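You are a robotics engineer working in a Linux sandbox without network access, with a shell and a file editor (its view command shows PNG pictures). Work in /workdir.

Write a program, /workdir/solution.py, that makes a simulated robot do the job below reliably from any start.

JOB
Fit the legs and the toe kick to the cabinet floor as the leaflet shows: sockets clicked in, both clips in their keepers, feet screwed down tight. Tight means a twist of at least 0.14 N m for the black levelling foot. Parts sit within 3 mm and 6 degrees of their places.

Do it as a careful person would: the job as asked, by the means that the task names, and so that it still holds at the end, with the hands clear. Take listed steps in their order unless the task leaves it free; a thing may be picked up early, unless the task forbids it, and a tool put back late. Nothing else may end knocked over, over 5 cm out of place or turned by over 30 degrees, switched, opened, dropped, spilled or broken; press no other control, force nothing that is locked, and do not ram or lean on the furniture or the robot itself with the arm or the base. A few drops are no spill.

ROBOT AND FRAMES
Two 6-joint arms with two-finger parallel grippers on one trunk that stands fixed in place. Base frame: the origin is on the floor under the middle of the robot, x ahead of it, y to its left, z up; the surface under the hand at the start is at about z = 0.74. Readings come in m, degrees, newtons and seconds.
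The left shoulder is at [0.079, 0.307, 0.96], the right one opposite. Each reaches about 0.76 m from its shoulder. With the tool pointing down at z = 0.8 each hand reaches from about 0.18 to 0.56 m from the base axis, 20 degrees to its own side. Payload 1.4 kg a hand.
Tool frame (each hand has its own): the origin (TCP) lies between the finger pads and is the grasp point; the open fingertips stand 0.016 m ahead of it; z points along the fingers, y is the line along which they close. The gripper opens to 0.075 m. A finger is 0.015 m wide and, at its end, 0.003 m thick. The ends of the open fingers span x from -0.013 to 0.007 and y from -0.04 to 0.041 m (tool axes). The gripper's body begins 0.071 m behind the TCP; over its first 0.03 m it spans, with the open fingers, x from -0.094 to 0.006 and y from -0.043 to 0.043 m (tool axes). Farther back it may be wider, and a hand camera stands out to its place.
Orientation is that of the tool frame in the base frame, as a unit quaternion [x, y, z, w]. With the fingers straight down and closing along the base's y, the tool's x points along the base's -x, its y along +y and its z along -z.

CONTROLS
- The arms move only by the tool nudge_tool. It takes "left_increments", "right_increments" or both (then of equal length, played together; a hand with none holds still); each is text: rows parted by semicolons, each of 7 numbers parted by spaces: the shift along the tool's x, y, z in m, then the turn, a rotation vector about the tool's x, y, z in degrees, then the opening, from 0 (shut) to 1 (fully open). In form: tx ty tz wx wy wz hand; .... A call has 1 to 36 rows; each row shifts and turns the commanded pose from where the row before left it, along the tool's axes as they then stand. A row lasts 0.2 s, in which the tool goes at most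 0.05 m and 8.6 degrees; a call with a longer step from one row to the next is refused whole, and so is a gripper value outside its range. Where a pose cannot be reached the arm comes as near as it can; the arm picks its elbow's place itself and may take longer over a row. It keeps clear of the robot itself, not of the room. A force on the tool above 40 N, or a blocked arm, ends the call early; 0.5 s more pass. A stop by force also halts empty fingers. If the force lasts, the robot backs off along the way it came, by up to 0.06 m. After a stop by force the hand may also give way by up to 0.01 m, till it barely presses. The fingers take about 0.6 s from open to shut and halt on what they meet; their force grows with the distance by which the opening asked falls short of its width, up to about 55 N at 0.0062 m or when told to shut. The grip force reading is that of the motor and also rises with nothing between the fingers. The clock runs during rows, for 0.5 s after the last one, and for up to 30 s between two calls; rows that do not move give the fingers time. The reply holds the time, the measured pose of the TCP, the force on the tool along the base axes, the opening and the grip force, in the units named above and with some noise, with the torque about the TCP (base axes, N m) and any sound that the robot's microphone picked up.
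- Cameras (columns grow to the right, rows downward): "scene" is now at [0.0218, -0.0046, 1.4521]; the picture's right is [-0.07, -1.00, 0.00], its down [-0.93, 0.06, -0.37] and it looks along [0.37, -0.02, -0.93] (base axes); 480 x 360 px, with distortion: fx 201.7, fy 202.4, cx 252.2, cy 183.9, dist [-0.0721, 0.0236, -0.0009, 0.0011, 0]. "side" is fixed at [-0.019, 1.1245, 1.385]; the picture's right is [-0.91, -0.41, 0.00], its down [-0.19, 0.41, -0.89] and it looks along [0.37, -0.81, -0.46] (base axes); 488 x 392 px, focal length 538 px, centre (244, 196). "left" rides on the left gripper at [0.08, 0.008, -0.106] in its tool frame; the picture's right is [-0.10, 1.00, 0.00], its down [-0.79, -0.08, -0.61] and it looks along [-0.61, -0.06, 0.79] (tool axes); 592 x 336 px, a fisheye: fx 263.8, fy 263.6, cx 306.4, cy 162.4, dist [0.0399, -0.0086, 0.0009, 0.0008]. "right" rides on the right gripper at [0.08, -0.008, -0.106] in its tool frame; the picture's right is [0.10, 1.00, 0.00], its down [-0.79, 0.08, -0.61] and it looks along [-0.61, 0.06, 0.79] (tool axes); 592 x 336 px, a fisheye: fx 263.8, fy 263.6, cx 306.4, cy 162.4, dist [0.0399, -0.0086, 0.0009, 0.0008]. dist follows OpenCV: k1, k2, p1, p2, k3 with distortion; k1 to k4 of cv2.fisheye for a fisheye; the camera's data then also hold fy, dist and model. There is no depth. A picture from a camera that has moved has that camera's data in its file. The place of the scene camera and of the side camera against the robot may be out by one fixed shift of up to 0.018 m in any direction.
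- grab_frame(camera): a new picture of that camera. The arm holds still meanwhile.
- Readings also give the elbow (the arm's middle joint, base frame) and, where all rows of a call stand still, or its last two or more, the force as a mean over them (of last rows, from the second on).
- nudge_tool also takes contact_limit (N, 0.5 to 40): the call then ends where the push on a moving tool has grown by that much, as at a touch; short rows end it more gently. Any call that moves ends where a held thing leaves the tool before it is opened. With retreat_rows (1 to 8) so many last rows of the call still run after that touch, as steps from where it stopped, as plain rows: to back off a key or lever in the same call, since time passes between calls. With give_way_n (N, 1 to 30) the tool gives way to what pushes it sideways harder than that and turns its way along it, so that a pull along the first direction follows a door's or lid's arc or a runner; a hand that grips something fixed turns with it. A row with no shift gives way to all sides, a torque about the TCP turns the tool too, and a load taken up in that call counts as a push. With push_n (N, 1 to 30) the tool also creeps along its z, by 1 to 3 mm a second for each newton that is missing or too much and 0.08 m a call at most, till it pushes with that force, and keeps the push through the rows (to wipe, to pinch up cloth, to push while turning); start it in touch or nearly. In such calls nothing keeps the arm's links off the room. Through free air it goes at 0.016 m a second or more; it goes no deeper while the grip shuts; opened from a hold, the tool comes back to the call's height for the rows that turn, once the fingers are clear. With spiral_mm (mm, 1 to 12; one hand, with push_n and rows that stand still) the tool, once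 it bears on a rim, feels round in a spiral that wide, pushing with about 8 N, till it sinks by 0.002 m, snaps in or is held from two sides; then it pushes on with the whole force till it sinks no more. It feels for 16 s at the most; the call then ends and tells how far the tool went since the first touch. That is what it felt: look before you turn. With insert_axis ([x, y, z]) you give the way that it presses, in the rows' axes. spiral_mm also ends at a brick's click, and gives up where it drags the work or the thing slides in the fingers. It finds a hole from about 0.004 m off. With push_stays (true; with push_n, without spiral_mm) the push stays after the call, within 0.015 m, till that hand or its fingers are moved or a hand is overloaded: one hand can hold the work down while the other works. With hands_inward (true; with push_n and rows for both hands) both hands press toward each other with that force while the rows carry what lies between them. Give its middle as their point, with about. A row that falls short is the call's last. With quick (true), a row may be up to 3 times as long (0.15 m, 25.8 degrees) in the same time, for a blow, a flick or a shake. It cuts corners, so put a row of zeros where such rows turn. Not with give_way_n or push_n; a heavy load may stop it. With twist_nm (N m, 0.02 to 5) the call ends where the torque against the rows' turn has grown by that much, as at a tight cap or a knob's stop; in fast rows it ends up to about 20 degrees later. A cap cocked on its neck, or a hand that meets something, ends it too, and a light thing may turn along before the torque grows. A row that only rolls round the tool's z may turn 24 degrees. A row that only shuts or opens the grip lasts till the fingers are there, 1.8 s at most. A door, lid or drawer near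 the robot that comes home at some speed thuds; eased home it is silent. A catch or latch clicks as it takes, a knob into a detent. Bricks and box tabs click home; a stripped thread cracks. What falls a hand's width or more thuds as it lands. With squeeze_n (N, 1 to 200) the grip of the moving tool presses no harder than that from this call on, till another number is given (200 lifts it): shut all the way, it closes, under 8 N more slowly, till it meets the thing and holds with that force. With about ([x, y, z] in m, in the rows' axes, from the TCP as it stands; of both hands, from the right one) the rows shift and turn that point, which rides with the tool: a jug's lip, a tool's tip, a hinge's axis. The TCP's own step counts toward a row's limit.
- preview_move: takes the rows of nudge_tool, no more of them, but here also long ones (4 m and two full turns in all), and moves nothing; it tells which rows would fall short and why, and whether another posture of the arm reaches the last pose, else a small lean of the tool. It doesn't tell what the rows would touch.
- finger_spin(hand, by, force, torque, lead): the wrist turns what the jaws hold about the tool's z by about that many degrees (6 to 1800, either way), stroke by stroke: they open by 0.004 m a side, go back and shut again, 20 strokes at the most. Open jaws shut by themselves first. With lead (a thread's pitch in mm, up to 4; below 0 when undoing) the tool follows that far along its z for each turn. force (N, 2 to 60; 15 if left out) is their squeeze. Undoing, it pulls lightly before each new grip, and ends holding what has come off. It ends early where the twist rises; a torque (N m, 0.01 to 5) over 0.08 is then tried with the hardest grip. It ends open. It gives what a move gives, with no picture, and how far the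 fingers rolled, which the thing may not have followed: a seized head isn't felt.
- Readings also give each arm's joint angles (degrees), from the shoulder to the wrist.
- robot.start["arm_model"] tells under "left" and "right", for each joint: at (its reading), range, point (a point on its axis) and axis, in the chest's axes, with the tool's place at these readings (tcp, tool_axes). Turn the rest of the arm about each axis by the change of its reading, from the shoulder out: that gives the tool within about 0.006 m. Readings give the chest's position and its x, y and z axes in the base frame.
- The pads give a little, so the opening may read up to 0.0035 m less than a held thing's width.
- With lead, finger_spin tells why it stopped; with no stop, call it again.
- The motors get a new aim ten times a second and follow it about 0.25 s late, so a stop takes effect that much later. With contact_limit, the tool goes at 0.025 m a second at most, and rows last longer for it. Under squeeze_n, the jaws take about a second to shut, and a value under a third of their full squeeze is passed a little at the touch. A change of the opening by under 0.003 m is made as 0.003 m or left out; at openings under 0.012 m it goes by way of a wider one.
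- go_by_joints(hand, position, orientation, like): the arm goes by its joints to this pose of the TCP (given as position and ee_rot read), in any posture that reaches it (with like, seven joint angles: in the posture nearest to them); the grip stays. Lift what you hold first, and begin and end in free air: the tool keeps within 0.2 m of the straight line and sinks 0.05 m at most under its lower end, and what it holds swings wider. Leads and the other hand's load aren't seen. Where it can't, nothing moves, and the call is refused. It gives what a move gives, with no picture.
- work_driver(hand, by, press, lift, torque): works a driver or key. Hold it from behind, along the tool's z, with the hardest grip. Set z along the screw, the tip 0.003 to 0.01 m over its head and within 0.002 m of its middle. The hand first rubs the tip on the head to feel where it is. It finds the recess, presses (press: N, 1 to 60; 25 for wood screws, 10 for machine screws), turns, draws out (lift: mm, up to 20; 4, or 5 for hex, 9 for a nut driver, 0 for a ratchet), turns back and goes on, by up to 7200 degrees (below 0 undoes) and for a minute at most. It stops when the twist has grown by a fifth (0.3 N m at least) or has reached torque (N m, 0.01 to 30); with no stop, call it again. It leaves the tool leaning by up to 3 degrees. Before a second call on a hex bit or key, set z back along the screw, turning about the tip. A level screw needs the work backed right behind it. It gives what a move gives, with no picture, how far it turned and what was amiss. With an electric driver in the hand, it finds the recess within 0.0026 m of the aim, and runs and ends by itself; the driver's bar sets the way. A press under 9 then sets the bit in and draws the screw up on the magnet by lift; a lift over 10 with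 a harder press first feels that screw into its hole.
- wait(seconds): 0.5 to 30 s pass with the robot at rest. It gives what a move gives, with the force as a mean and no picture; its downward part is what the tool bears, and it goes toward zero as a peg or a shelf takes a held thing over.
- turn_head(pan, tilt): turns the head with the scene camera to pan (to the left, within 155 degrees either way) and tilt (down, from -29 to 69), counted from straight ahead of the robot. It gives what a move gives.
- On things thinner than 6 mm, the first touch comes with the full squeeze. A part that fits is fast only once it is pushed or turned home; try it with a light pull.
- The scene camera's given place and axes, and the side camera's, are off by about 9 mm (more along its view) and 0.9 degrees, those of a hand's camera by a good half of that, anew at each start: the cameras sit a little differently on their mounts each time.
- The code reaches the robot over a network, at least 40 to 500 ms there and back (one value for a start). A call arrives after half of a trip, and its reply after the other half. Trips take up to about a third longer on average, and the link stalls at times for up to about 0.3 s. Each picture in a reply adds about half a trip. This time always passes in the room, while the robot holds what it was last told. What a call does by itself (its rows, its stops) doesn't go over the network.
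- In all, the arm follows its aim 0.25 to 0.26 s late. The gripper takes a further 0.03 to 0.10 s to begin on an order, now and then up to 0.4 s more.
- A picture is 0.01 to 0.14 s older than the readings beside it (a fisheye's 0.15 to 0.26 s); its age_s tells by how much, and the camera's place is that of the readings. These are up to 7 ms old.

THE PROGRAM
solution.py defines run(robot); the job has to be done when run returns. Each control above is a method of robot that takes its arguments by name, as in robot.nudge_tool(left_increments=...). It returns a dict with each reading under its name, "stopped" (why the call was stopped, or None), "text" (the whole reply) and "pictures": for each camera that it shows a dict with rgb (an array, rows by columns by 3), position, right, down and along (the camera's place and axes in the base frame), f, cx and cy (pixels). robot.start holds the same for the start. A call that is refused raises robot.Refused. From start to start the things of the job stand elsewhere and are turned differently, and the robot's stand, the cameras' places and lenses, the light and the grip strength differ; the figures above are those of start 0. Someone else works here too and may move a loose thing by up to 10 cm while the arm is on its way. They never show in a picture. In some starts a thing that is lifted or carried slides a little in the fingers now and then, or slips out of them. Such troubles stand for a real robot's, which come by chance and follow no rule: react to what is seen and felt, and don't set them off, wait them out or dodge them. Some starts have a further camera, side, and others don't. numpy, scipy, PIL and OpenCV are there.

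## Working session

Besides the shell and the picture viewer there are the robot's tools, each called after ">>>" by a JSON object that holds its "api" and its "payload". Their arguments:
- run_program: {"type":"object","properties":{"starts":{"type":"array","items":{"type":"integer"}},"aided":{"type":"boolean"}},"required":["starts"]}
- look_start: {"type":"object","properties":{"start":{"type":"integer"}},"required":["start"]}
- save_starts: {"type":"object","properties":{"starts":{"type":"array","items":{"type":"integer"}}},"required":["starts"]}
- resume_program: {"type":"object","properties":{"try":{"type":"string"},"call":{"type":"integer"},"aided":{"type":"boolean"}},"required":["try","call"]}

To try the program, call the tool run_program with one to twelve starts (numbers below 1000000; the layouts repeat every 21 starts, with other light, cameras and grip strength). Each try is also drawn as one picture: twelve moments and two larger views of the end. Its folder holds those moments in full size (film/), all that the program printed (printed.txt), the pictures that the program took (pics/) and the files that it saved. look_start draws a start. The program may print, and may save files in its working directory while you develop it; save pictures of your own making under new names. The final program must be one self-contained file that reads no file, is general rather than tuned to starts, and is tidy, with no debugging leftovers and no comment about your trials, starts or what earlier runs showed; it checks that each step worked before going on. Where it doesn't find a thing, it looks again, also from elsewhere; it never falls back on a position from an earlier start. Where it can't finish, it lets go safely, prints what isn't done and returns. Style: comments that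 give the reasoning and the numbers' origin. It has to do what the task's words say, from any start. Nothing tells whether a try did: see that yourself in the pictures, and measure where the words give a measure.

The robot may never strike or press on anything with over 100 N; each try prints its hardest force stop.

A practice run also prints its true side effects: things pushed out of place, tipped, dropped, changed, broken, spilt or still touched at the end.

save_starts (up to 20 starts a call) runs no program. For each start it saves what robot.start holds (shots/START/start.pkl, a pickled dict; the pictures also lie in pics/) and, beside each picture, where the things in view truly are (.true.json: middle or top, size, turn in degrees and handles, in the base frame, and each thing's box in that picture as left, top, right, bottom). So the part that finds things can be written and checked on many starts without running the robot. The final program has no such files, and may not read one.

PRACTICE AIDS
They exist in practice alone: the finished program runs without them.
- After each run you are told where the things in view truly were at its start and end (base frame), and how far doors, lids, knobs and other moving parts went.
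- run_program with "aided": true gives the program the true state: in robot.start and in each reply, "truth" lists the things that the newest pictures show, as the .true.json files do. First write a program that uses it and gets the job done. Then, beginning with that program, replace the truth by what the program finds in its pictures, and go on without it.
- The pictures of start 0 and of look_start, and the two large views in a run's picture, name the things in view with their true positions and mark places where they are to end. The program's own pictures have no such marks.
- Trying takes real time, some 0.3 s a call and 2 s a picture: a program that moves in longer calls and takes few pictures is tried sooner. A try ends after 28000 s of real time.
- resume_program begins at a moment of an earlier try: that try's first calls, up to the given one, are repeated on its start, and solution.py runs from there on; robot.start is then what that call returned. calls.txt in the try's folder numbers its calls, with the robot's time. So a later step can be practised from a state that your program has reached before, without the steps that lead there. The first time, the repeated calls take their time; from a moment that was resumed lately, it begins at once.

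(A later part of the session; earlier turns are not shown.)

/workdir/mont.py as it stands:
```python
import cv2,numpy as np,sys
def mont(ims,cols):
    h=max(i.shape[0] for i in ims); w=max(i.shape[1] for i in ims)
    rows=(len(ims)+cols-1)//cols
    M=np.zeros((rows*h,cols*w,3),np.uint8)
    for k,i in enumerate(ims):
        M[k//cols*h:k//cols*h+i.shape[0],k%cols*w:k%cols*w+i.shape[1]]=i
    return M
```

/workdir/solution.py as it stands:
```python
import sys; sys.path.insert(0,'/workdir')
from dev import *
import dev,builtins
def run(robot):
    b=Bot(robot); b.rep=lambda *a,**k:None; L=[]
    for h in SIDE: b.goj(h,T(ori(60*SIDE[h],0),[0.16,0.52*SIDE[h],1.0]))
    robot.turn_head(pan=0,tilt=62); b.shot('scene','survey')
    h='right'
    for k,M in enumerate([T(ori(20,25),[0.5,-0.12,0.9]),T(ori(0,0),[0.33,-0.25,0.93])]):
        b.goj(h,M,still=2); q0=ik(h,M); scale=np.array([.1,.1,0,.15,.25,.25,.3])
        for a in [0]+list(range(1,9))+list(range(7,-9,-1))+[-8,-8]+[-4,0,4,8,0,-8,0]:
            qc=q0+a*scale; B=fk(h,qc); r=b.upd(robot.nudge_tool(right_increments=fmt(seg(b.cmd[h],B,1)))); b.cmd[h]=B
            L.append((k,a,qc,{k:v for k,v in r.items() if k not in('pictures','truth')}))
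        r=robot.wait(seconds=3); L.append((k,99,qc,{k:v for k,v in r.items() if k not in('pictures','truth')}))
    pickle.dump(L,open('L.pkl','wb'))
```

```bash
cd /workdir; ls; wc -l src/*.py; cat build.py; cat src/p1_geometry.py
```

```text
__pycache__
build.py
cam.py
core.py
dev.py
kin.py
mont.py
pics
runs
shapefit.py
shapes.py
sheet.py
shots
solution.py
src
start0
t1.py
t10.py
t11.py
t12.py
t13.py
t14.py
t2.py
t3.py
t4.py
t5.py
t6.py
t7.py
t8.py
t9.py
tmp
u1.py
u2.py
up.py
ut.py
vis.py
z.py
  191 src/p1_geometry.py
  187 src/p2_shapes.py
  286 src/p3_vision.py
  122 src/p4_kinds.py
  426 src/p5_world.py
 1212 total
import glob,sys
src=''.join(open(f).read() for f in sorted(glob.glob('/workdir/src/p*.py')))
open('/workdir/core.py','w').write(src)
if len(sys.argv)>1:
    open('/workdir/solution.py','w').write(src if sys.argv[1]=='final' else src+'\n\n'+open('/workdir/hooks.py').read()+'\n'+(open(sys.argv[1]).read() if sys.argv[1]!='dev' else ''))
"""Fit sockets, legs, toe kick, clips and feet to a cabinet floor panel.

The joints are soft and their readings are off by degrees, while the fits leave a millimetre or
two. So every pose that matters is measured in a hand camera, by laying the outline of a solid
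model on the picture: the part before it is taken, the part in the fingers, and its seat. The
panel, whose holes make a good target, calibrates arms and cameras as the work goes on.

Lengths are in metres, angles in degrees (twists: radians), poses are 4 x 4 matrices.
"""
import itertools

import cv2
import numpy as np
from scipy.spatial import ConvexHull
from scipy.spatial.transform import Rotation

cv2.setNumThreads(1)

TABLE = 0.74
UP = np.array([0.0, 0.0, 1.0])


class Trouble(Exception):
    """A step went wrong; the message says what was seen or felt."""


# ---------------------------------------------------------------------------------- geometry

def mm(*values):
    return np.array(values, float) / 1000


def norm(v):
    return np.linalg.norm(v, axis=-1)


def unit(v):
    return v / (norm(v)[..., None] + 1e-12)


def shift(p):
    p = np.asarray(p, float)
    M = np.tile(np.eye(4), p.shape[:-1] + (1, 1))
    M[..., :3, 3] = p
    return M


def rot(axis, degrees):
    """Turn about the x, y or z axis (0, 1, 2); an array of angles gives a stack."""
    a = np.radians(degrees)
    i, j = (axis + 1) % 3, (axis + 2) % 3
    M = np.tile(np.eye(4), np.shape(a) + (1, 1))
    M[..., i, i] = M[..., j, j] = np.cos(a)
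    M[..., j, i] = np.sin(a)
    M[..., i, j] = -np.sin(a)
    return M


def inverse(M):
    N = np.array(M)
    N[..., :3, :3] = np.swapaxes(M[..., :3, :3], -1, -2)
    N[..., :3, 3] = -(N[..., :3, :3] @ M[..., :3, 3:])[..., 0]
    return N


def carry(M, points):
    """Points of frame M in M's parent frame; a stack of poses gives a stack of clouds."""
    moved = np.asarray(points) @ np.swapaxes(M[..., :3, :3], -1, -2)
    return moved + (M[:3, 3] if M.ndim == 2 else M[..., None, :3, 3])


def twist(d):
    """The pose of a small motion: three shifts, then a rotation vector."""
    M = shift(d[:3])
    M[:3, :3] = cv2.Rodrigues(np.array(d[3:], float))[0]
    return M


def untwist(M):
    return np.r_[M[:3, 3], Rotation.from_matrix(M[:3, :3]).as_rotvec()]


def gap(A, B):
    """Distance and angle between two poses."""
    d = untwist(inverse(A) @ B)
    return norm(d[:3]), np.degrees(norm(d[3:]))


def between(A, B, count):
    """Poses on the straight way from A to B, without A."""
    d = untwist(inverse(A) @ B)
    return [A @ twist(d * k / count) for k in range(1, count + 1)]


def spread(millimetres, degrees):
    """Covariance of a twist from its standard deviations."""
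    return np.diag(np.r_[np.broadcast_to(millimetres, 3) / 1000,
                         np.radians(np.broadcast_to(degrees, 3))] ** 2)


def spread_in(cov, X):
    """The covariance of a frame's twist, as that of a body fixed at X in this frame."""
    N = inverse(X)
    A = np.kron(np.eye(2), N[:3, :3])
    A[:3, 3:] = np.cross(N[:3, 3], N[:3, :3].T).T
    return A @ cov @ A.T


def upright(X):
    """The level frame at X's origin that has the base's axes, seen from X."""
    return inverse(X) @ shift(X[:3, 3])


def tilt(X):
    return np.degrees(np.arccos(np.clip(X[..., 2, 2], -1, 1)))


# -------------------------------------------------------------------------------- kinematics
# Link lengths and ranges are those of robot.start["arm_model"]. The six joints that move are
# counted alike for both arms: azimuth, shoulder, elbow, wrist pitch, wrist yaw and roll.

SIDES = {"left": 1, "right": -1}
UPPER_ARM, FOREARM, WRIST_LINK = 0.264, np.hypot(0.245, 0.06), 0.074
ELBOW_KINK = np.degrees(np.arctan2(0.06, 0.245))
WRIST_TO_TCP = np.array([0.044, 0.0, 0.1663])
JOINT_LOW = np.array([-148, -88, ELBOW_KINK, -88, -88, -118])
JOINT_HIGH = np.array([148, 118, 175, 88, 88, 118])
DOWN = rot(1, 180)


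def shoulder(side):
    return np.array([0.06, 0.3 * side, 0.96])


def hand_pose(point, heading, pitch):
    """Tool at a point, fingers down and then swung up by pitch toward the heading."""
    return shift(point) @ rot(2, heading) @ rot(1, -np.asarray(pitch)) @ DOWN


def arm_chain(side, q):
    """Elbow, wrist pitch axis, wrist centre and tool pose for joint angles q."""
    q = np.asarray(q, float)
    pitch = 180 - q[..., 1:4].sum(-1)
    a = np.radians(np.stack([q[..., 1], q[..., 1] + q[..., 2] - ELBOW_KINK, 180 - pitch], -1))
    links = np.array([UPPER_ARM, FOREARM, WRIST_LINK])
    out, up = 0.02 + np.cumsum(links * np.sin(a), -1), np.cumsum(links * np.cos(a), -1)
    azimuth = np.radians(q[..., :1])
    points = shoulder(side) + np.stack([out * np.cos(azimuth), out * np.sin(azimuth), up], -1)
    tool = (shift(points[..., 2, :]) @ rot(2, q[..., 0]) @ rot(1, -pitch) @ rot(0, q[..., 4])
            @ rot(2, q[..., 5]) @ DOWN @ shift(WRIST_TO_TCP))
    return points, tool


def tool_at(side, q):
    return arm_chain(side, q)[1]


def joints_for(side, M):
    """Elbow-up joint angles for tool poses; the elbow reads under its range when out of reach."""
    R = M[..., :3, :3]
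    w = M[..., :3, 3] - R @ WRIST_TO_TCP - shoulder(side)
    azimuth = np.arctan2(w[..., 1], w[..., 0])
    c, s = np.cos(azimuth)[..., None], np.sin(azimuth)[..., None]
    ahead, across = c * R[..., 0, :] + s * R[..., 1, :], c * R[..., 1, :] - s * R[..., 0, :]
    pitch = np.arctan2(ahead[..., 2], -R[..., 2, 2])
    out = norm(w[..., :2]) - 0.02 - WRIST_LINK * np.sin(pitch)
    up = w[..., 2] + WRIST_LINK * np.cos(pitch)
    cosine = (out ** 2 + up ** 2 - UPPER_ARM ** 2 - FOREARM ** 2) / (2 * UPPER_ARM * FOREARM)
    bend = np.arccos(np.clip(cosine, -1, 1))
    lift = np.arctan2(out, up) - np.arctan2(FOREARM * np.sin(bend),
                                            UPPER_ARM + FOREARM * np.cos(bend))
    elbow = bend + np.radians(ELBOW_KINK) - np.maximum(cosine - 1, 0)
    return np.degrees(np.stack([azimuth, lift, elbow, np.pi - pitch - lift - elbow,
                                np.arcsin(np.clip(across[..., 2], -1, 1)),
                                np.arctan2(-across[..., 0], across[..., 1])], -1))


def joint_room(q):
    """Degrees to the nearest end of a range. The last degrees of the elbow add no reach,
    so they count less."""
    room = np.minimum(q - JOINT_LOW, JOINT_HIGH - q)
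    return (room * [1, 1, 0.4, 1, 1, 1]).min(-1)


def jacobian(side, q, point):
    """Shift of a point of the tool and turn of the tool (base axes) for a radian of each joint."""
    M = tool_at(side, q)
    moved = tool_at(side, q + np.degrees(1e-5) * np.eye(6))
    turned = moved[:, :3, :3] @ M[:3, :3].T
    return np.vstack([(carry(moved, [point])[:, 0] - carry(M, point)).T,
                      turned[:, 2, 1], turned[:, 0, 2], turned[:, 1, 0]]) / 1e-5
```

```bash
cd /workdir; cat src/p2_shapes.py; cat src/p3_vision.py
```

```text
# ------------------------------------------------------------------------------------ solids
# Each solid can be hit by rays and can list the edges that it shows to an eye.

MAT, WOOD, BLACK, GREY, BLUE, BROWN, WHITE, FINGER = range(8)


def line(a, b, step):
    count = max(1, int(norm(b - a) / step))
    return a + np.outer((np.arange(count) + 0.5) / count, b - a), np.tile(unit(b - a), (count, 1))


def circle(centre, radius, step, u=np.eye(3)[0], v=np.eye(3)[1]):
    a = np.linspace(0, 2 * np.pi, max(12, int(2 * np.pi * radius / step)), endpoint=False)[:, None]
    return centre + radius * (np.cos(a) * u + np.sin(a) * v), np.cos(a) * v - np.sin(a) * u


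class Convex:
    def __init__(self, corners, stuff):
        hull = ConvexHull(corners)
        faces = hull.equations
        self.stuff = stuff
        self.planes = faces[np.unique(faces.round(5) + 0.0, axis=0, return_index=True)[1]]
        self.lines = [corners[np.intersect1d(hull.simplices[i], hull.simplices[j])]
                      for i in range(len(faces)) for j in hull.neighbors[i]
                      if i < j and faces[i, :3] @ faces[j, :3] < 0.97]
        # Points along the edges too, as the fisheye bends long ones.
        self.points = np.vstack([corners] + [line(a, b, 0.03)[0] for a, b in self.lines])

    def hit(self, eye, rays):
        slope = rays @ self.planes[:, :3].T
        slope[np.abs(slope) < 1e-9] = 1e-9
        t = -(self.planes[:, :3] @ eye + self.planes[:, 3]) / slope
        entries = np.where(slope < 0, t, -np.inf)
        entry = entries.max(1)
        struck = (entry > 0) & (entry < np.where(slope > 0, t, np.inf).min(1))
        return np.where(struck, entry, np.inf), self.planes[entries.argmax(1), :3]

    def edges(self, eye, step):
        return [line(a, b, step) for a, b in self.lines]


def box(x, y, z, stuff):
    """A box between pairs of bounds in mm."""
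    return Convex(mm(*itertools.product(x, y, z)), stuff)


class Tube:
    """An upright cylinder, perhaps with a bore (mm)."""

    def __init__(self, xy, radius, z, stuff, bore=0):
        self.centre, self.z, self.stuff = mm(*xy, 0), mm(*z), stuff
        self.radius, self.bore = mm(radius, bore)
        self.points = np.vstack([circle(self.centre + h * UP, self.radius, 0.007)[0]
                                 for h in self.z])

    def hit(self, eye, rays):
        eye = eye - self.centre
        t = (self.z[int(eye[2] > self.z[1])] - eye[2]) / (rays[:, 2] + 1e-12)
        off = norm(eye[:2] + t[:, None] * rays[:, :2])
        t = np.where((t > 0) & (off <= self.radius) & (off >= self.bore), t, np.inf)
        normal = np.tile(np.sign(eye[2] - self.z[1]) * UP, (len(rays), 1))
        a, b = (rays[:, :2] ** 2).sum(1) + 1e-12, rays[:, :2] @ eye[:2]
        for radius, side in ((self.radius, -1), (self.bore, 1))[:1 + (self.bore > 0)]:
            square = b * b - a * (eye[:2] @ eye[:2] - radius ** 2)
            wall = (side * np.sqrt(np.maximum(square, 0)) - b) / a
            p = eye + wall[:, None] * rays
            m = (square > 0) & (wall > 0) & (wall < t) & (p[:, 2] >= self.z[0]) \
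                & (p[:, 2] <= self.z[1])
            t[m], normal[m] = wall[m], -side * p[m] * [1, 1, 0] / radius
        return t, normal

    def edges(self, eye, step):
        ends = self.centre + np.outer(self.z, UP)
        if self.z[1] - self.z[0] < 0.001:
            return [circle(ends[1], self.radius, step)]
        found = [circle(end, self.radius, step) for end in ends]
        if self.bore:
            found += [circle(end, self.bore, step) for end in ends]
        v = (eye - self.centre)[:2]
        if norm(v) > self.radius:
            for a in np.arctan2(v[1], v[0]) + np.array([1, -1]) * np.arccos(self.radius / norm(v)):
                found.append(line(*(ends + self.radius * np.array([np.cos(a), np.sin(a), 0])), step))
        return found


class Ball:
    def __init__(self, centre, radius, stuff):
        self.centre, self.radius, self.stuff = mm(*centre), radius / 1000, stuff
        self.points = self.centre + self.radius * np.vstack([np.eye(3), -np.eye(3)])

    def hit(self, eye, rays):
        eye = eye - self.centre
        b = rays @ eye
        square = b * b - eye @ eye + self.radius ** 2
        t = -b - np.sqrt(np.maximum(square, 0))
        return np.where((square > 0) & (t > 0), t, np.inf), (eye + t[:, None] * rays) / self.radius

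    def edges(self, eye, step):
        w = unit(eye - self.centre)
        u = unit(np.cross(w, [0.01, 0.02, 1]))
        return [circle(self.centre, self.radius, step, u, np.cross(w, u))]


class Shape:
    """Solids that belong together. Looks gives how far each colour class speaks for it."""

    def __init__(self, solids, looks):
        self.solids = solids
        self.looks = np.array([looks.get(k, 0) for k in range(FINGER)], np.float32)
        self.points = np.vstack([s.points for s in solids])
        self.middle = (self.points.min(0) + self.points.max(0)) / 2
        self.radius = norm(self.points - self.middle).max()


def cast(bodies, rays):
    """Distance, stuff, body number and normal of what rays from the origin meet first."""
    depth, normal = np.full(len(rays), 9.0), -rays
    stuff, who = np.full(len(rays), MAT), np.full(len(rays), -1)
    for i, (shape, X) in enumerate(bodies):
        c = carry(X, shape.middle)
        near = np.flatnonzero(c @ c - np.maximum(rays @ c, 0) ** 2 < shape.radius ** 2
                              if c @ c > shape.radius ** 2 else np.ones(len(rays)))
        if len(near):
            eye, local = inverse(X)[:3, 3], rays[near] @ X[:3, :3]
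            for solid in shape.solids:
                t, n = solid.hit(eye, local)
                m = t < depth[near]
                j = near[m]
                depth[j], stuff[j], who[j], normal[j] = t[m], solid.stuff, i, n[m] @ X[:3, :3].T
    return depth, stuff, who, normal


# ------------------------------------------------------------------------------------- parts
# Sizes in mm, measured in close pictures. Origins: the panel's top, the underside of the
# socket's plate, and the lower end of leg, foot, clip and board, each as it is when fitted.

PANEL_THICKNESS = 0.018
SOCKET_PLACES = [(x, y) for y in (80, -45) for x in (-130, 130)]
DARK = {BLACK: 1, BROWN: 0.7, GREY: 0.6}

# The long edge on the toe kick's side has a dark band.
PANEL = Shape([box((-190, 190), (-119.5, 120), (-18, 0), WOOD),
               box((-190, 190), (-120, -119.5), (-18, -0.05), BLACK)]
              + [Tube((x + peg, y), 4.5, (-0.5, 0.05), BLACK)
                 for x, y in SOCKET_PLACES for peg in (-24, 24)], {WOOD: 1})
SOCKET = Shape([box((-35, 35), (-22, 22), (0, 4.5), BLACK)]
               + [box(*sides[::order], (4.5, 22), BLACK) for order in (1, -1)
                  for sides in (((-21.2, 21.2), (13.2, 21.2)), ((-21.2, 21.2), (-21.2, -13.2)))]
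               + [Tube((x, 0), 4, (-7, 0), BLACK) for x in (-24, 24)]
               + [Ball((x, 0, -7), 4, BLACK) for x in (-24, 24)], DARK)
LEG = Shape([box((-11, 11), (-11, 11), (0, 16), GREY), Tube((0, 0), 16, (16, 77.5), GREY, 10.4)],
            {GREY: 1, BLACK: 0.6, WHITE: 0.3})
FOOT = Shape([Tube((0, 0), 9.3, (0, 14.6), BLACK), Tube((0, 0), 24.2, (14.6, 31), BLACK)], DARK)
CLIP = Shape([Tube((0, 0), 21, (0, 20), BLUE, 16.8), box((-10, 10), (-43, -18), (15, 20), BLUE),
              box((-10, 10), (-43, -39), (0, 15), BLUE)], {BLUE: 1})
# Brown front and top, bare back with a U-shaped keeper behind each front leg.
BOARD = Shape([box((-190, 190), (-7.5, 8), (0, 84.5), WOOD),
               box((-190, 190), (-8, -7.5), (0, 85), BROWN),
               box((-190, 190), (-8, 8), (84.5, 85), BROWN)]
              + [box(np.add(x, span), y, (18, 32), BLACK) for x in (-130, 130)
                 for span, y in (((-15, 15), (17, 20)), ((-15, -12), (8, 20)), ((12, 15), (8, 20)))],
              {BROWN: 1, BLACK: 0.8, WOOD: 1})

# A finger is a wedge: (z, back x, front x, thickness) of its sections, in the tool frame.
FINGER_SECTIONS = [(16.5, 2, 4, 3.4), (12.5, -9.5, 4.4, 3.8), (-13, -26, 7, 6.5),
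                   (-45, -47, 10.3, 16), (-57, -62, 11.5, 20), (-66, -92, 12, 21)]


def finger(side, sections):
    rings = [[(x, side * y, z) for x in (back, front) for y in (0, thick)]
             for z, back, front, thick in sections]
    return [Convex(mm(*itertools.chain(*rings[k:k + 3])), FINGER)
            for k in range(0, len(rings) - 1, 2)]


HAND_LOOKS = {BLACK: 1, GREY: 1, BROWN: 0.7}
FINGERS = {side: Shape(finger(side, FINGER_SECTIONS[:5]), HAND_LOOKS) for side in (1, -1)}
# Wider than the real housing: what lies near its outline is left out of all fits.
HOUSING = Shape([box((-94, 14), (-68, 68), (-130, -53), FINGER)], HAND_LOOKS)


def finger_pair(width):
    """Both fingers as one shape, to find the camera's place on its mount."""
    return Shape([Convex(s.points + [0, side * width / 2, 0], FINGER)
                  for side in FINGERS for s in FINGERS[side].solids], HAND_LOOKS)


# ---------------------------------------------------------------------------------- pictures
# A tone is log brightness, log red/green and log blue/green. Counted from the tone of the
# green mat it hardly changes with light or camera. Middle and width of each class, measured:

TONES = np.array([[0, 0, 0], [0.45, 0.29, -0.18], [-0.85, 0.115, 0.135], [0, 0.11, 0.14],
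                  [-0.4, -0.33, 0.52], [-0.5, 0.24, 0.11], [0.9, 0.13, 0.12], [-0.5, 0.115, 0.135]])
TONE_WIDTHS = np.array([[0.5, 0.05, 0.05], [0.5, 0.06, 0.08], [0.4, 0.05, 0.05], [0.35, 0.05, 0.05],
                        [0.7, 0.14, 0.13], [0.45, 0.05, 0.05], [0.3, 0.05, 0.06]])
# Colour differences are small but steady, so they weigh more in an edge than brightness.
TONE_WEIGHT = np.array([1, 2.5, 2], np.float32)


def lookup(image, uv):
    """The image's values at an array of points."""
    flat = uv.reshape(-1, 2).astype(np.float32)
    rows = np.vstack([flat, np.zeros((-len(flat) % 512, 2), np.float32)]).reshape(-1, 512, 2)
    values = cv2.remap(image, rows, None, cv2.INTER_LINEAR, borderMode=cv2.BORDER_REPLICATE)
    return values.reshape((-1,) + image.shape[2:])[:len(flat)].reshape(uv.shape[:-1] + image.shape[2:])


class View:
    """A picture with its lens. Given is the camera's pose as told, pose as calibrated."""

    def __init__(self, picture, mat=None):
        self.rgb = picture["rgb"].astype(np.float32)
        self.size = np.array(self.rgb.shape[1::-1])
        self.focal = np.array([picture["f"], picture.get("fy", picture["f"])])
        self.centre = np.array([picture["cx"], picture["cy"]])
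        self.fisheye = picture.get("model") == "fisheye"
        self.dist = np.array(picture.get("dist", np.zeros(5)), float)
        u, _, vt = np.linalg.svd(np.c_[picture["right"], picture["down"], picture["along"]])
        self.given = shift(picture["position"])
        self.given[:3, :3] = u @ vt
        self.pose = self.given

        logs = np.log(cv2.GaussianBlur(self.rgb, (0, 0), 0.6) + 8)
        tone = np.stack([logs.mean(-1), logs[..., 0] - logs[..., 1], logs[..., 2] - logs[..., 1]], -1)
        self.tone = tone * TONE_WEIGHT
        tone[..., 1:] = cv2.GaussianBlur(tone[..., 1:], (0, 0), 0.7)
        red, blue = tone[::3, ::3, 1], tone[::3, ::3, 2]
        green = (red + blue < -0.14) & (np.abs(red - blue) < 0.22)
        # Close to the panel too little of the mat shows; then the camera's last value serves.
        self.mat = np.median(tone[::3, ::3][green], 0) if mat is None or green.mean() > 0.06 else mat
        tone -= self.mat
        odds = np.stack([-((tone - t.astype(np.float32)) ** 2) @ (0.5 / w ** 2).astype(np.float32)
                         for t, w in zip(TONES, TONE_WIDTHS)])
        odds = np.exp(np.maximum(odds - odds.max(0), -30))
        self.classes = odds / odds.sum(0)
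        self.cache = {}

    def likeness(self, shape):
        return np.tensordot(shape.looks, self.classes, 1)

    def layers(self, shape, blur):
        """Tone, and likeness to the shape's colour as a fourth layer."""
        key = (shape.looks.tobytes(), blur)
        if key not in self.cache:
            self.cache[key] = (cv2.GaussianBlur(self.layers(shape, 0), (0, 0), blur) if blur
                               else np.dstack([self.tone, self.likeness(shape)]))
        return self.cache[key]

    def pixels(self, points):
        """Where points of the camera's frame show."""
        k, xy = self.dist, points[..., :2]
        if self.fisheye:
            r = norm(xy) + 1e-12
            a = np.arctan2(r, points[..., 2])
            flat = xy * (a * np.polyval([*k[3::-1], 1], np.minimum(a * a, 2)) / r)[..., None]
        else:
            xy = xy / np.maximum(points[..., 2:], 0.05)
            r2 = np.minimum((xy ** 2).sum(-1, keepdims=True), 2.5)
            flat = xy * (np.polyval([k[4], k[1], k[0], 1], r2) + 2 * xy @ k[[3, 2], None]) \
                + r2 * k[[3, 2]]
        return flat * self.focal + self.centre

    def rays(self, uv):
        """Unit rays through pixels, in the camera's frame."""
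        wanted = (uv - self.centre) / self.focal
        flat = wanted
        for _ in range(6):
            r = norm(flat)[..., None] + 1e-12
            ray = np.concatenate([flat * np.sin(r) / r, np.cos(r)] if self.fisheye
                                 else [flat, np.ones_like(r)], -1)
            flat = flat + wanted - (self.pixels(ray) - self.centre) / self.focal
        return unit(ray)

    def show(self, points):
        """Where points of the base frame show."""
        return self.pixels(carry(inverse(self.pose), points))

    def on_level(self, uv, z):
        """Where the rays through pixels meet a level plane."""
        rays = self.rays(uv) @ self.pose[:3, :3].T
        return self.pose[:3, 3] + rays * (z - self.pose[2, 3]) / np.minimum(rays[..., 2:], -0.02)

    def inside(self, uv, margin=4):
        within = np.all((uv > margin) & (uv < self.size - 1 - margin), -1)
        # The fisheye's picture circle ends about 290 px from its centre.
        return within & (norm(uv - self.centre) < 289 - margin) if self.fisheye else within

    def silhouette(self, shape, X, corner=(0, 0), size=None):
        """Mask of a shape at X (camera frame), in the whole picture or a window of it."""
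        mask = np.zeros(tuple(self.size if size is None else size)[::-1], np.uint8)
        for solid in shape.solids:
            points = carry(X, solid.points)
            uv = self.pixels(points[points[:, 2] > 0]) - corner
            if len(uv) > 2:
                cv2.fillConvexPoly(mask, cv2.convexHull(np.round(uv * 8).astype(np.int32)), 1, shift=3)
        return mask


class Outline:
    """Points on the edges that a shape at X (camera frame) shows among other bodies."""

    def __init__(self, view, shape, X, others, clear):
        R, eye = X[:3, :3], inverse(X)[:3, 3]
        step = max(2 * norm(carry(X, shape.middle)) / view.focal[0], shape.radius / 70)
        runs = [run for solid in shape.solids for run in solid.edges(eye, step)]
        local, tangent = (np.vstack(part) for part in zip(*runs))
        points = carry(X, local)
        uv = view.pixels(points)
        m = view.inside(uv) & (points[:, 2] > 0.02)
        local, tangent, points, uv = local[m], tangent[m], points[m], uv[m]
        along = (view.pixels(points + 1e-4 * tangent @ R.T) - uv) / 1e-4
        weight = np.minimum(norm(along) * step / 2, 2)
        along = unit(along)
        across = along[:, ::-1] * [1, -1]

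        # A ray just to either side tells whether the edge is seen, and what meets there.
        rays = view.rays(np.vstack([uv + across / 4, uv - across / 4]))
        depth, stuff, who, normal = (a.reshape((2, len(uv)) + a.shape[1:])
                                     for a in cast([(shape, X), *others], rays))
        distance = norm(points)
        pixel = distance / view.focal[0]
        same = stuff[0] == stuff[1]
        seen = (depth.min(0) > distance - 4 * pixel) \
            & ((who == 0) & (np.abs(depth - distance) < 6 * pixel)).any(0) \
            & ~(same & ((normal[0] * normal[1]).sum(-1) > 0.9) & (np.ptp(depth, axis=0) < 0.004))
        # What stands in front is not known exactly, so keep some pixels clear of it.
        k = np.flatnonzero(seen)
        around = np.vstack([uv[k] + clear * v[k] for v in (across, -across, along, -along)])
        seen[k] = cast(others, view.rays(around))[0].reshape(4, -1).min(0) > distance[k] - 0.004

        # Against the unknown background the shape's own colour has to end; between two known
        # stuffs the tone has to step their way; at a crease any step will do, but counts less.
        contrast = (TONES[stuff[0]] - TONES[stuff[1]]) * TONE_WEIGHT
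        self.inward = ((who[1] < 0).astype(float) - (who[0] < 0))[seen]
        self.signed = (norm(contrast) > 0.55)[seen] & (self.inward == 0)
        self.contrast = unit(contrast)[seen]
        self.weight = weight[seen] * np.where(self.signed | (self.inward != 0), 1, 0.4)
        self.uv, self.across, self.local = uv[seen], across[seen], local[seen]
        # How each point moves in the picture with a twist of the shape.
        slide = np.stack([view.pixels(points[seen] + 1e-5 * axis) - self.uv for axis in R.T], -1) / 1e-5
        self.motion = np.concatenate([slide, np.cross(self.local[:, None], slide)], -1)
        self.normal_motion = np.einsum("ni,nik->nk", self.across, self.motion)

    def evidence(self, steps, some=slice(None)):
        """How well steps of the four layers, across the edge, suit the points."""
        size = norm(steps[..., :3])
        signed = 1.5 * (steps[..., :3] * self.contrast[some]).sum(-1) - 0.5 * size
        inward = self.inward[some]
        return np.where(inward != 0, size * np.clip(3 * steps[..., 3] * inward, 0, 1),
                        np.where(self.signed[some], np.maximum(signed, 0), size))

    def snap(self, view, shape, reach):
        """Offset to the best edge within reach of each point, and its strength from 0 to 1."""
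        at = np.arange(-reach - 1, reach + 1.01, 0.25)
        uv = self.uv + at[:, None, None] * self.across
        along = self.across[:, ::-1] * [1, -1]

        def steps(image):
            profile = sum(lookup(image, uv + k * along) for k in (-1, 0, 1)) / 3
            return profile[8:] - profile[:-8]

        at, e = at[4:-4, None], self.evidence(steps(view.layers(shape, 0)))
        peak = np.zeros(e.shape, bool)
        peak[1:-1] = (e[1:-1] >= e[:-2]) & (e[1:-1] > e[2:])
        value = peak * e / (e + 0.15) * np.exp(-0.5 * (at / reach) ** 2)
        best = value.argmax(0), np.arange(len(self.uv))
        # The logarithm pulls an edge to its dark side, so the place comes from plain values.
        plain = steps(view.rgb)
        plain = (plain * unit(plain[best])).sum(-1) * (np.abs(at - at[best[0], 0]) < 1.01)
        top = np.maximum(plain - 0.7 * plain.max(0), 0) + 1e-9
        return (top * at).sum(0) / top.sum(0), (value[best] > 0) * e[best] ** 2 / (e[best] ** 2 + 0.012)


class Fit:
    """The pose X (camera frame) near a guess at which a shape's outline suits the picture.

    Quality is the share of the outline that lies on edges, support that share's length in
    points, info the inverse covariance that the picture alone gives.
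    """

    def __init__(self, view, shape, guess, cov, others=(), clear=2, seed=0):
        self.view, self.shape, self.guess, self.others, self.clear = view, shape, guess, others, clear
        values, vectors = np.linalg.eigh(cov)
        # The search runs in z, which is counted in standard deviations of the guess.
        self.scale = vectors * np.sqrt(np.maximum(values, 0))
        self.quality = self.support = self.score = 0
        self.info = np.zeros((6, 6))
        if self.move(np.zeros(6)) and self.search(np.random.default_rng(seed)):
            self.refine()

    def move(self, z):
        self.z, self.X = z, self.guess @ twist(self.scale @ z)
        self.outline = Outline(self.view, self.shape, self.X, self.others, self.clear)
        return len(self.outline.uv) >= 10

    def search(self, rng):
        """Random search, coarse to fine, on ever less blurred pictures."""
        o = self.outline
        moves = o.normal_motion @ self.scale
        values, axes = np.linalg.eigh(moves.T @ (moves * o.weight[:, None]) / o.weight.sum())
        pixels = np.sqrt(np.maximum(values, 1e-9))
        reach, count = 1.3 * pixels[-1], 800
        while reach > 1:
            o = self.outline
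            blur = float(np.clip(np.round(reach / 2) / 2, 1, 4))
            image = self.view.layers(self.shape, blur)
            some = slice(None, None, 1 + len(o.uv) // 150)
            motion, side = (o.motion[some] @ self.scale).reshape(-1, 6).T, blur * o.across[some]

            def value(dz):
                uv = o.uv[some] + (dz @ motion).reshape(len(dz), -1, 2)
                e = o.evidence(lookup(image, uv + side) - lookup(image, uv - side), some)
                return (e / (e + 0.25)) @ o.weight[some] / o.weight[some].sum() \
                    - 0.004 * ((self.z + dz) ** 2).sum(1)

            width = np.minimum(1.2, reach / pixels) * (pixels > blur / 2)
            tries = np.vstack([np.zeros(6), rng.normal(size=(count, 6)) * width @ axes.T])
            for narrow in (1, 0.5):
                best = tries[np.argsort(-value(tries))[:6]]
                near = rng.normal(size=(180, 6)) * np.minimum(width, narrow * blur / pixels) @ axes.T
                tries = np.vstack([best, np.repeat(best, 30, 0) + near])
            if not self.move(self.z + tries[value(tries).argmax()]):
                return False
            reach, count = reach / 3, 250
        return True

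    def refine(self):
        """Robust least squares on the distances to the nearest edges."""
        for reach in (2.5, 1.75, 1.75):
            o = self.outline
            offset, strength = o.snap(self.view, self.shape, reach)
            moves, dz = o.normal_motion @ self.scale, np.zeros(6)
            for width in (1.5, 1, 0.7, 0.7):
                w = 1.5 * o.weight * strength / (1 + ((offset - moves @ dz) / width) ** 2) ** 2
                dz = np.linalg.solve(moves.T @ (moves * w[:, None]) + np.eye(6),
                                     moves.T @ (w * offset) - self.z)
            if reach < 2 and np.abs(moves @ dz).max() < 0.4:
                self.z = self.z + dz
                self.X = self.guess @ twist(self.scale @ self.z)
                break
            if not self.move(self.z + dz):
                return
        self.support = o.weight @ (strength * np.exp(-0.5 * ((offset - moves @ dz) / 0.8) ** 2))
        self.quality = self.support / o.weight.sum()
        self.score = self.quality - 0.003 * self.z @ self.z
        self.info = o.normal_motion.T @ (o.normal_motion * w[:, None])

    def colours(self):
        """Of the pixels that the shape should cover: the share that has its colours, and
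        their number."""
        view, shape = self.view, self.shape
        uv = np.argwhere(view.silhouette(shape, self.X))[:, ::-1]
        uv = uv[view.inside(uv)]
        stride = 1 + len(uv) // 600
        uv = uv[::stride]
        _, stuff, who, _ = cast([(shape, self.X), *self.others], view.rays(uv.astype(float)))
        uv, stuff = uv[who == 0], stuff[who == 0]
        classes = view.classes[:, uv[:, 1], uv[:, 0]]
        # Only where the shape has several stuffs does it matter which lies where.
        wood = stuff == WOOD
        right = np.where(wood, classes[WOOD] + 0.4 * classes[BROWN],
                         shape.looks @ classes - shape.looks[WOOD] * classes[WOOD])
        return (right.mean() if len(uv) else 0), len(uv) * stride


def best_fit(view, shape, guess, cov, others=(), clear=2, enough=0.62):
    """A fit that is repeated with other random draws unless it is plainly good."""
    fits = []
    while len(fits) < 3 and not (fits and max(f.score for f in fits) > enough):
        fits.append(Fit(view, shape, guess, cov, others, clear, seed=len(fits)))
    return max(fits, key=lambda f: f.score)
```

```bash
cd /workdir; cat src/p4_kinds.py; cat ut.py; cat u2.py
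```

```text
# ------------------------------------------------------------------------------------ grasps

# The middle of the pads' last 16 mm, in the tool frame: this point goes on the part.
PAD = mm(-2, 0, 8)
FULL_OPENING = 0.075


def grid(x, y, z, step):
    """Points that fill a box (mm)."""
    axes = [np.linspace(a, b, int(np.ceil(abs(b - a) / step)) + 1) for a, b in (x, y, z)]
    return mm(*itertools.product(*axes))


def finger_points():
    """Points on a finger's outside, closer together toward the tip."""
    sections = np.array(FINGER_SECTIONS)[::-1]
    rings = []
    for z in (16.5, 12.5, 7, 0, -9, -20, -32, -45, -57, -66):
        back, front, thick = (np.interp(z, sections[:, 0], sections[:, k]) for k in (1, 2, 3))
        rings.append(grid((back, front), (0, thick), (z, z), 7 if z > -10 else 22))
    return np.vstack(rings)


FINGER_POINTS = finger_points()
# Housing, wrist motors, and the camera (a 24 mm cube, on either side) with its stalk.
BODY_POINTS = np.vstack([grid((-94, 12), (-46, 46), (-101, -68), 36),
                         grid((-80, -8), (-36, 36), (-195, -125), 36),
                         grid((-120, -120), (-30, 30), (-195, -140), 60),
                         grid((30, 60), (0, 0), (-110, -110), 15),
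                         carry(shift(mm(80, 0, -106)) @ rot(1, -37.5),
                               grid((-12, 12), (-20, 20), (-24, 0), 24))])


def hand_points(opening):
    one = FINGER_POINTS + [0, opening / 2, 0]
    return np.vstack([one, one * [1, -1, 1], BODY_POINTS])


class Kind:
    """A kind of part: how it can lie and how it can be held.

    Order: how many turns about its z leave it the same (24 stands for round).
    Rests: (turn from upright, period of its heading, how unusual it is).
    Pinches: (heading of the closing line, point between the pads in mm, width in mm, cost);
    those that cost more than 1 are too weak for fitting and serve to bring a part nearer.
    """

    def __init__(self, name, shape, count, order, rests, pinches):
        self.name, self.shape, self.count = name, shape, count
        self.alike = rot(2, np.arange(order) * 360 / order)
        self.rests = [(shift(-carry(R, shape.points)[:, 2].min() * UP) @ R, period, unusual)
                      for R, period, unusual in rests]
        self.points = np.vstack([run[0] for solid in shape.solids
                                 for run in solid.edges(UP, max(0.008, shape.radius / 12))])
        hulls = [ConvexHull(solid.points).equations for solid in shape.solids]
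        grasps, widths, costs = [], [], []
        for (heading, point, width, cost), flip in itertools.product(pinches, (0, 180)):
            # Every way round the closing line on which the hand itself is clear of the part.
            ring = hand_pose(mm(*point), heading + flip - 90, np.arange(-180, 180, 7.5)) @ shift(-PAD)
            cloud = carry(ring, hand_points(width / 1000 + 0.004))
            inside = [(cloud @ h[:, :3].T + h[:, 3]).max(-1).min(-1) < 0.0007 for h in hulls]
            for grasp in ring[~np.any(inside, 0)]:
                grasps.append(grasp)
                widths.append(width / 1000)
                costs.append(cost)
        self.grasps, self.widths, self.costs = np.array(grasps), np.array(widths), np.array(costs)

    def poses(self, step, usual_only=False):
        """Its resting poses on a level at the origin, each with how unusual it is."""
        return [(rot(2, heading) @ R, unusual) for R, period, unusual in self.rests
                for heading in np.arange(0, period, step) if not (usual_only and unusual)]


LEVEL = np.eye(4)
# A socket balances on its pegs or leans on them and the plate's edge, by 31 degrees.
SOCKETS = Kind("socket", SOCKET, 4, 2,
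               [(LEVEL, 180, 0), (rot(0, 31), 360, 0.02), (rot(0, 92), 360, 0.08), (rot(0, 180), 180, 0.08)],
               [(0, (0, 0, 15.5), 42.4, 0), (90, (0, 0, 15.5), 42.4, 0.3)]
               + [(0, (0, y, 16), 42.4, 3) for y in (-14, 14)]
               + [(90, (x, 0, 16), 42.4, 3) for x in (-14, 14)])
LEGS = Kind("leg", LEG, 4, 4,
            [(LEVEL, 90, 0), (rot(0, 180), 90, 0.08)]
            + [(rot(0, 90) @ rot(2, roll), 360, 0.08) for roll in (0, 30, 60)],
            [(heading, (0, 0, 56), 32, 0) for heading in range(0, 180, 15)])
# A foot stands on its stud, or leans on stud and rim by 45 degrees.
FEET = Kind("foot", FOOT, 4, 24,
            [(LEVEL, 1, 0), (rot(0, 45), 360, 0.02), (rot(0, 90), 360, 0.08), (rot(0, 180), 1, 0.04)],
            [(heading, (0, 0, 23), 48.4, 0) for heading in range(0, 180, 15)])
CLIPS = Kind("clip", CLIP, 2, 1,
             [(LEVEL, 360, 0), (rot(0, 180), 360, 0.08)]
             + [(rot(1, 90 * side) @ rot(2, 15 * side), 360, 0.08) for side in (1, -1)],
             [(heading, (0, 0, 12.5), 42, abs(heading) / 60) for heading in range(-45, 46, 15)]
             + [(0, (0, -36, 13), 20, 2)])
BOARDS = Kind("toe kick", BOARD, 1, 1,
              [(LEVEL, 360, 0), (rot(0, 90), 360, 0.15), (rot(0, -102), 360, 0.15)],
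              [(90, (x, 0, 60), 16, abs(x) / 40) for x in (-30, -15, 0, 15, 30)])
SMALL_KINDS = (SOCKETS, LEGS, FEET, CLIPS)


class Thing:
    """A part. X is its pose in its holder: the base (None), a hand or the panel."""

    def __init__(self, kind, X, cov, seen_from):
        self.kind, self.X, self.cov, self.holder = kind, X, cov, None
        self.seen_from = seen_from

    @property
    def pose(self):
        return self.X if self.holder is None else self.holder.pose @ self.X

    @property
    def middle(self):
        return carry(self.pose, self.kind.shape.middle)

    def put(self, pose):
        self.X = pose if self.holder is None else inverse(self.holder.pose) @ pose

    def hand_to(self, holder):
        pose, self.holder = self.pose, holder
        self.put(pose)
import json,glob,pickle,time
from core import *
from cam import load
from mont import mont
np.set_printoptions(precision=1,suppress=True,linewidth=200)
def truth(st):
    T_={}
    for f in glob.glob(f'/workdir/shots/{st%21}/pics/*.true.json'):
        for t in json.load(open(f))['things']: T_[(t['name'],tuple(t['centre']))]=t
    return list(T_.values())
def kname(n): return [k for k in('socket','foot','clip','board','panel','leg') if k in n][0].replace('board','toe kick')
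def yaw(X): return np.degrees(np.arctan2(X[1,0],X[0,0]))
def report(things,tr):
    out=[]
    for t in things:
        u=min(tr,key=lambda u:norm(u['centre']-t.middle)); per=360/len(t.kind.alike); dy=(yaw(t.pose)-u['yaw']+per/2)%per-per/2
        out.append('%s%s %s y%.0f t%.0f/%d d%.2f'%(t.kind.name,'' if kname(u['name'])==t.kind.name else '!='+kname(u['name']),np.round((t.middle-u['centre'])*1000).astype(int),dy if per>20 else 0,tilt(t.pose),u['tilt'],t.seen_from))
    return '; '.join(out)
def draw(v,bodies,s=2,crop=None):
    im=cv2.resize((255*(v.rgb[:,:,::-1]/255.)**0.7).astype('uint8'),None,fx=s,fy=s,interpolation=cv2.INTER_CUBIC)
    for i,(sh,X) in enumerate(bodies):
        for p in Outline(v,sh,X,bodies[:i]+bodies[i+1:],1).uv: cv2.circle(im,tuple(int(a) for a in np.round((p+.5)*s-.5)),0,(0,0,255),-1)
    return np.ascontiguousarray(im[::-1,::-1] if v.fisheye else im)
class Fake:
    def grab_frame(s,camera): return {'pictures':{camera:s.pic}}
from ut import *
print([(k.name,len(k.grasps),len(k.points)) for k in (*SMALL_KINDS,BOARDS)],len(hand_points(0.05)))
ims=[]
for run,st in(('008_start2',2),('008_start14',14),('007_start0',0),('007_start3',3)):
    f=Fake(); f.pic=load(run,0)['pic']; S=Scene(f); t0=time.time(); v=S.picture('scene'); S.map_mat(v); S.find_panel(v); t1=time.time()
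    tr=truth(st); print(st,'panel',S.panel[:3,3]*1000,yaw(S.panel),[ (t['centre'],t['yaw']) for t in tr if 'panel' in t['name']],v.panel_fit.quality)
    S.find(v,(BOARDS,),2); t2=time.time(); S.find(v,SMALL_KINDS,2); t3=time.time(); S.map_fixtures(v)
    print(len(S.things),report(S.things,tr),'time',t1-t0,t2-t1,t3-t2)
    ims+=[draw(v,S.bodies(v))[:520],cv2.applyColorMap(np.clip((S.heights()-0.74)*2500,0,255).astype('uint8')[::-1,::-1],cv2.COLORMAP_JET)[:520]]
cv2.imwrite('tmp/a.png',mont(ims,2))
```

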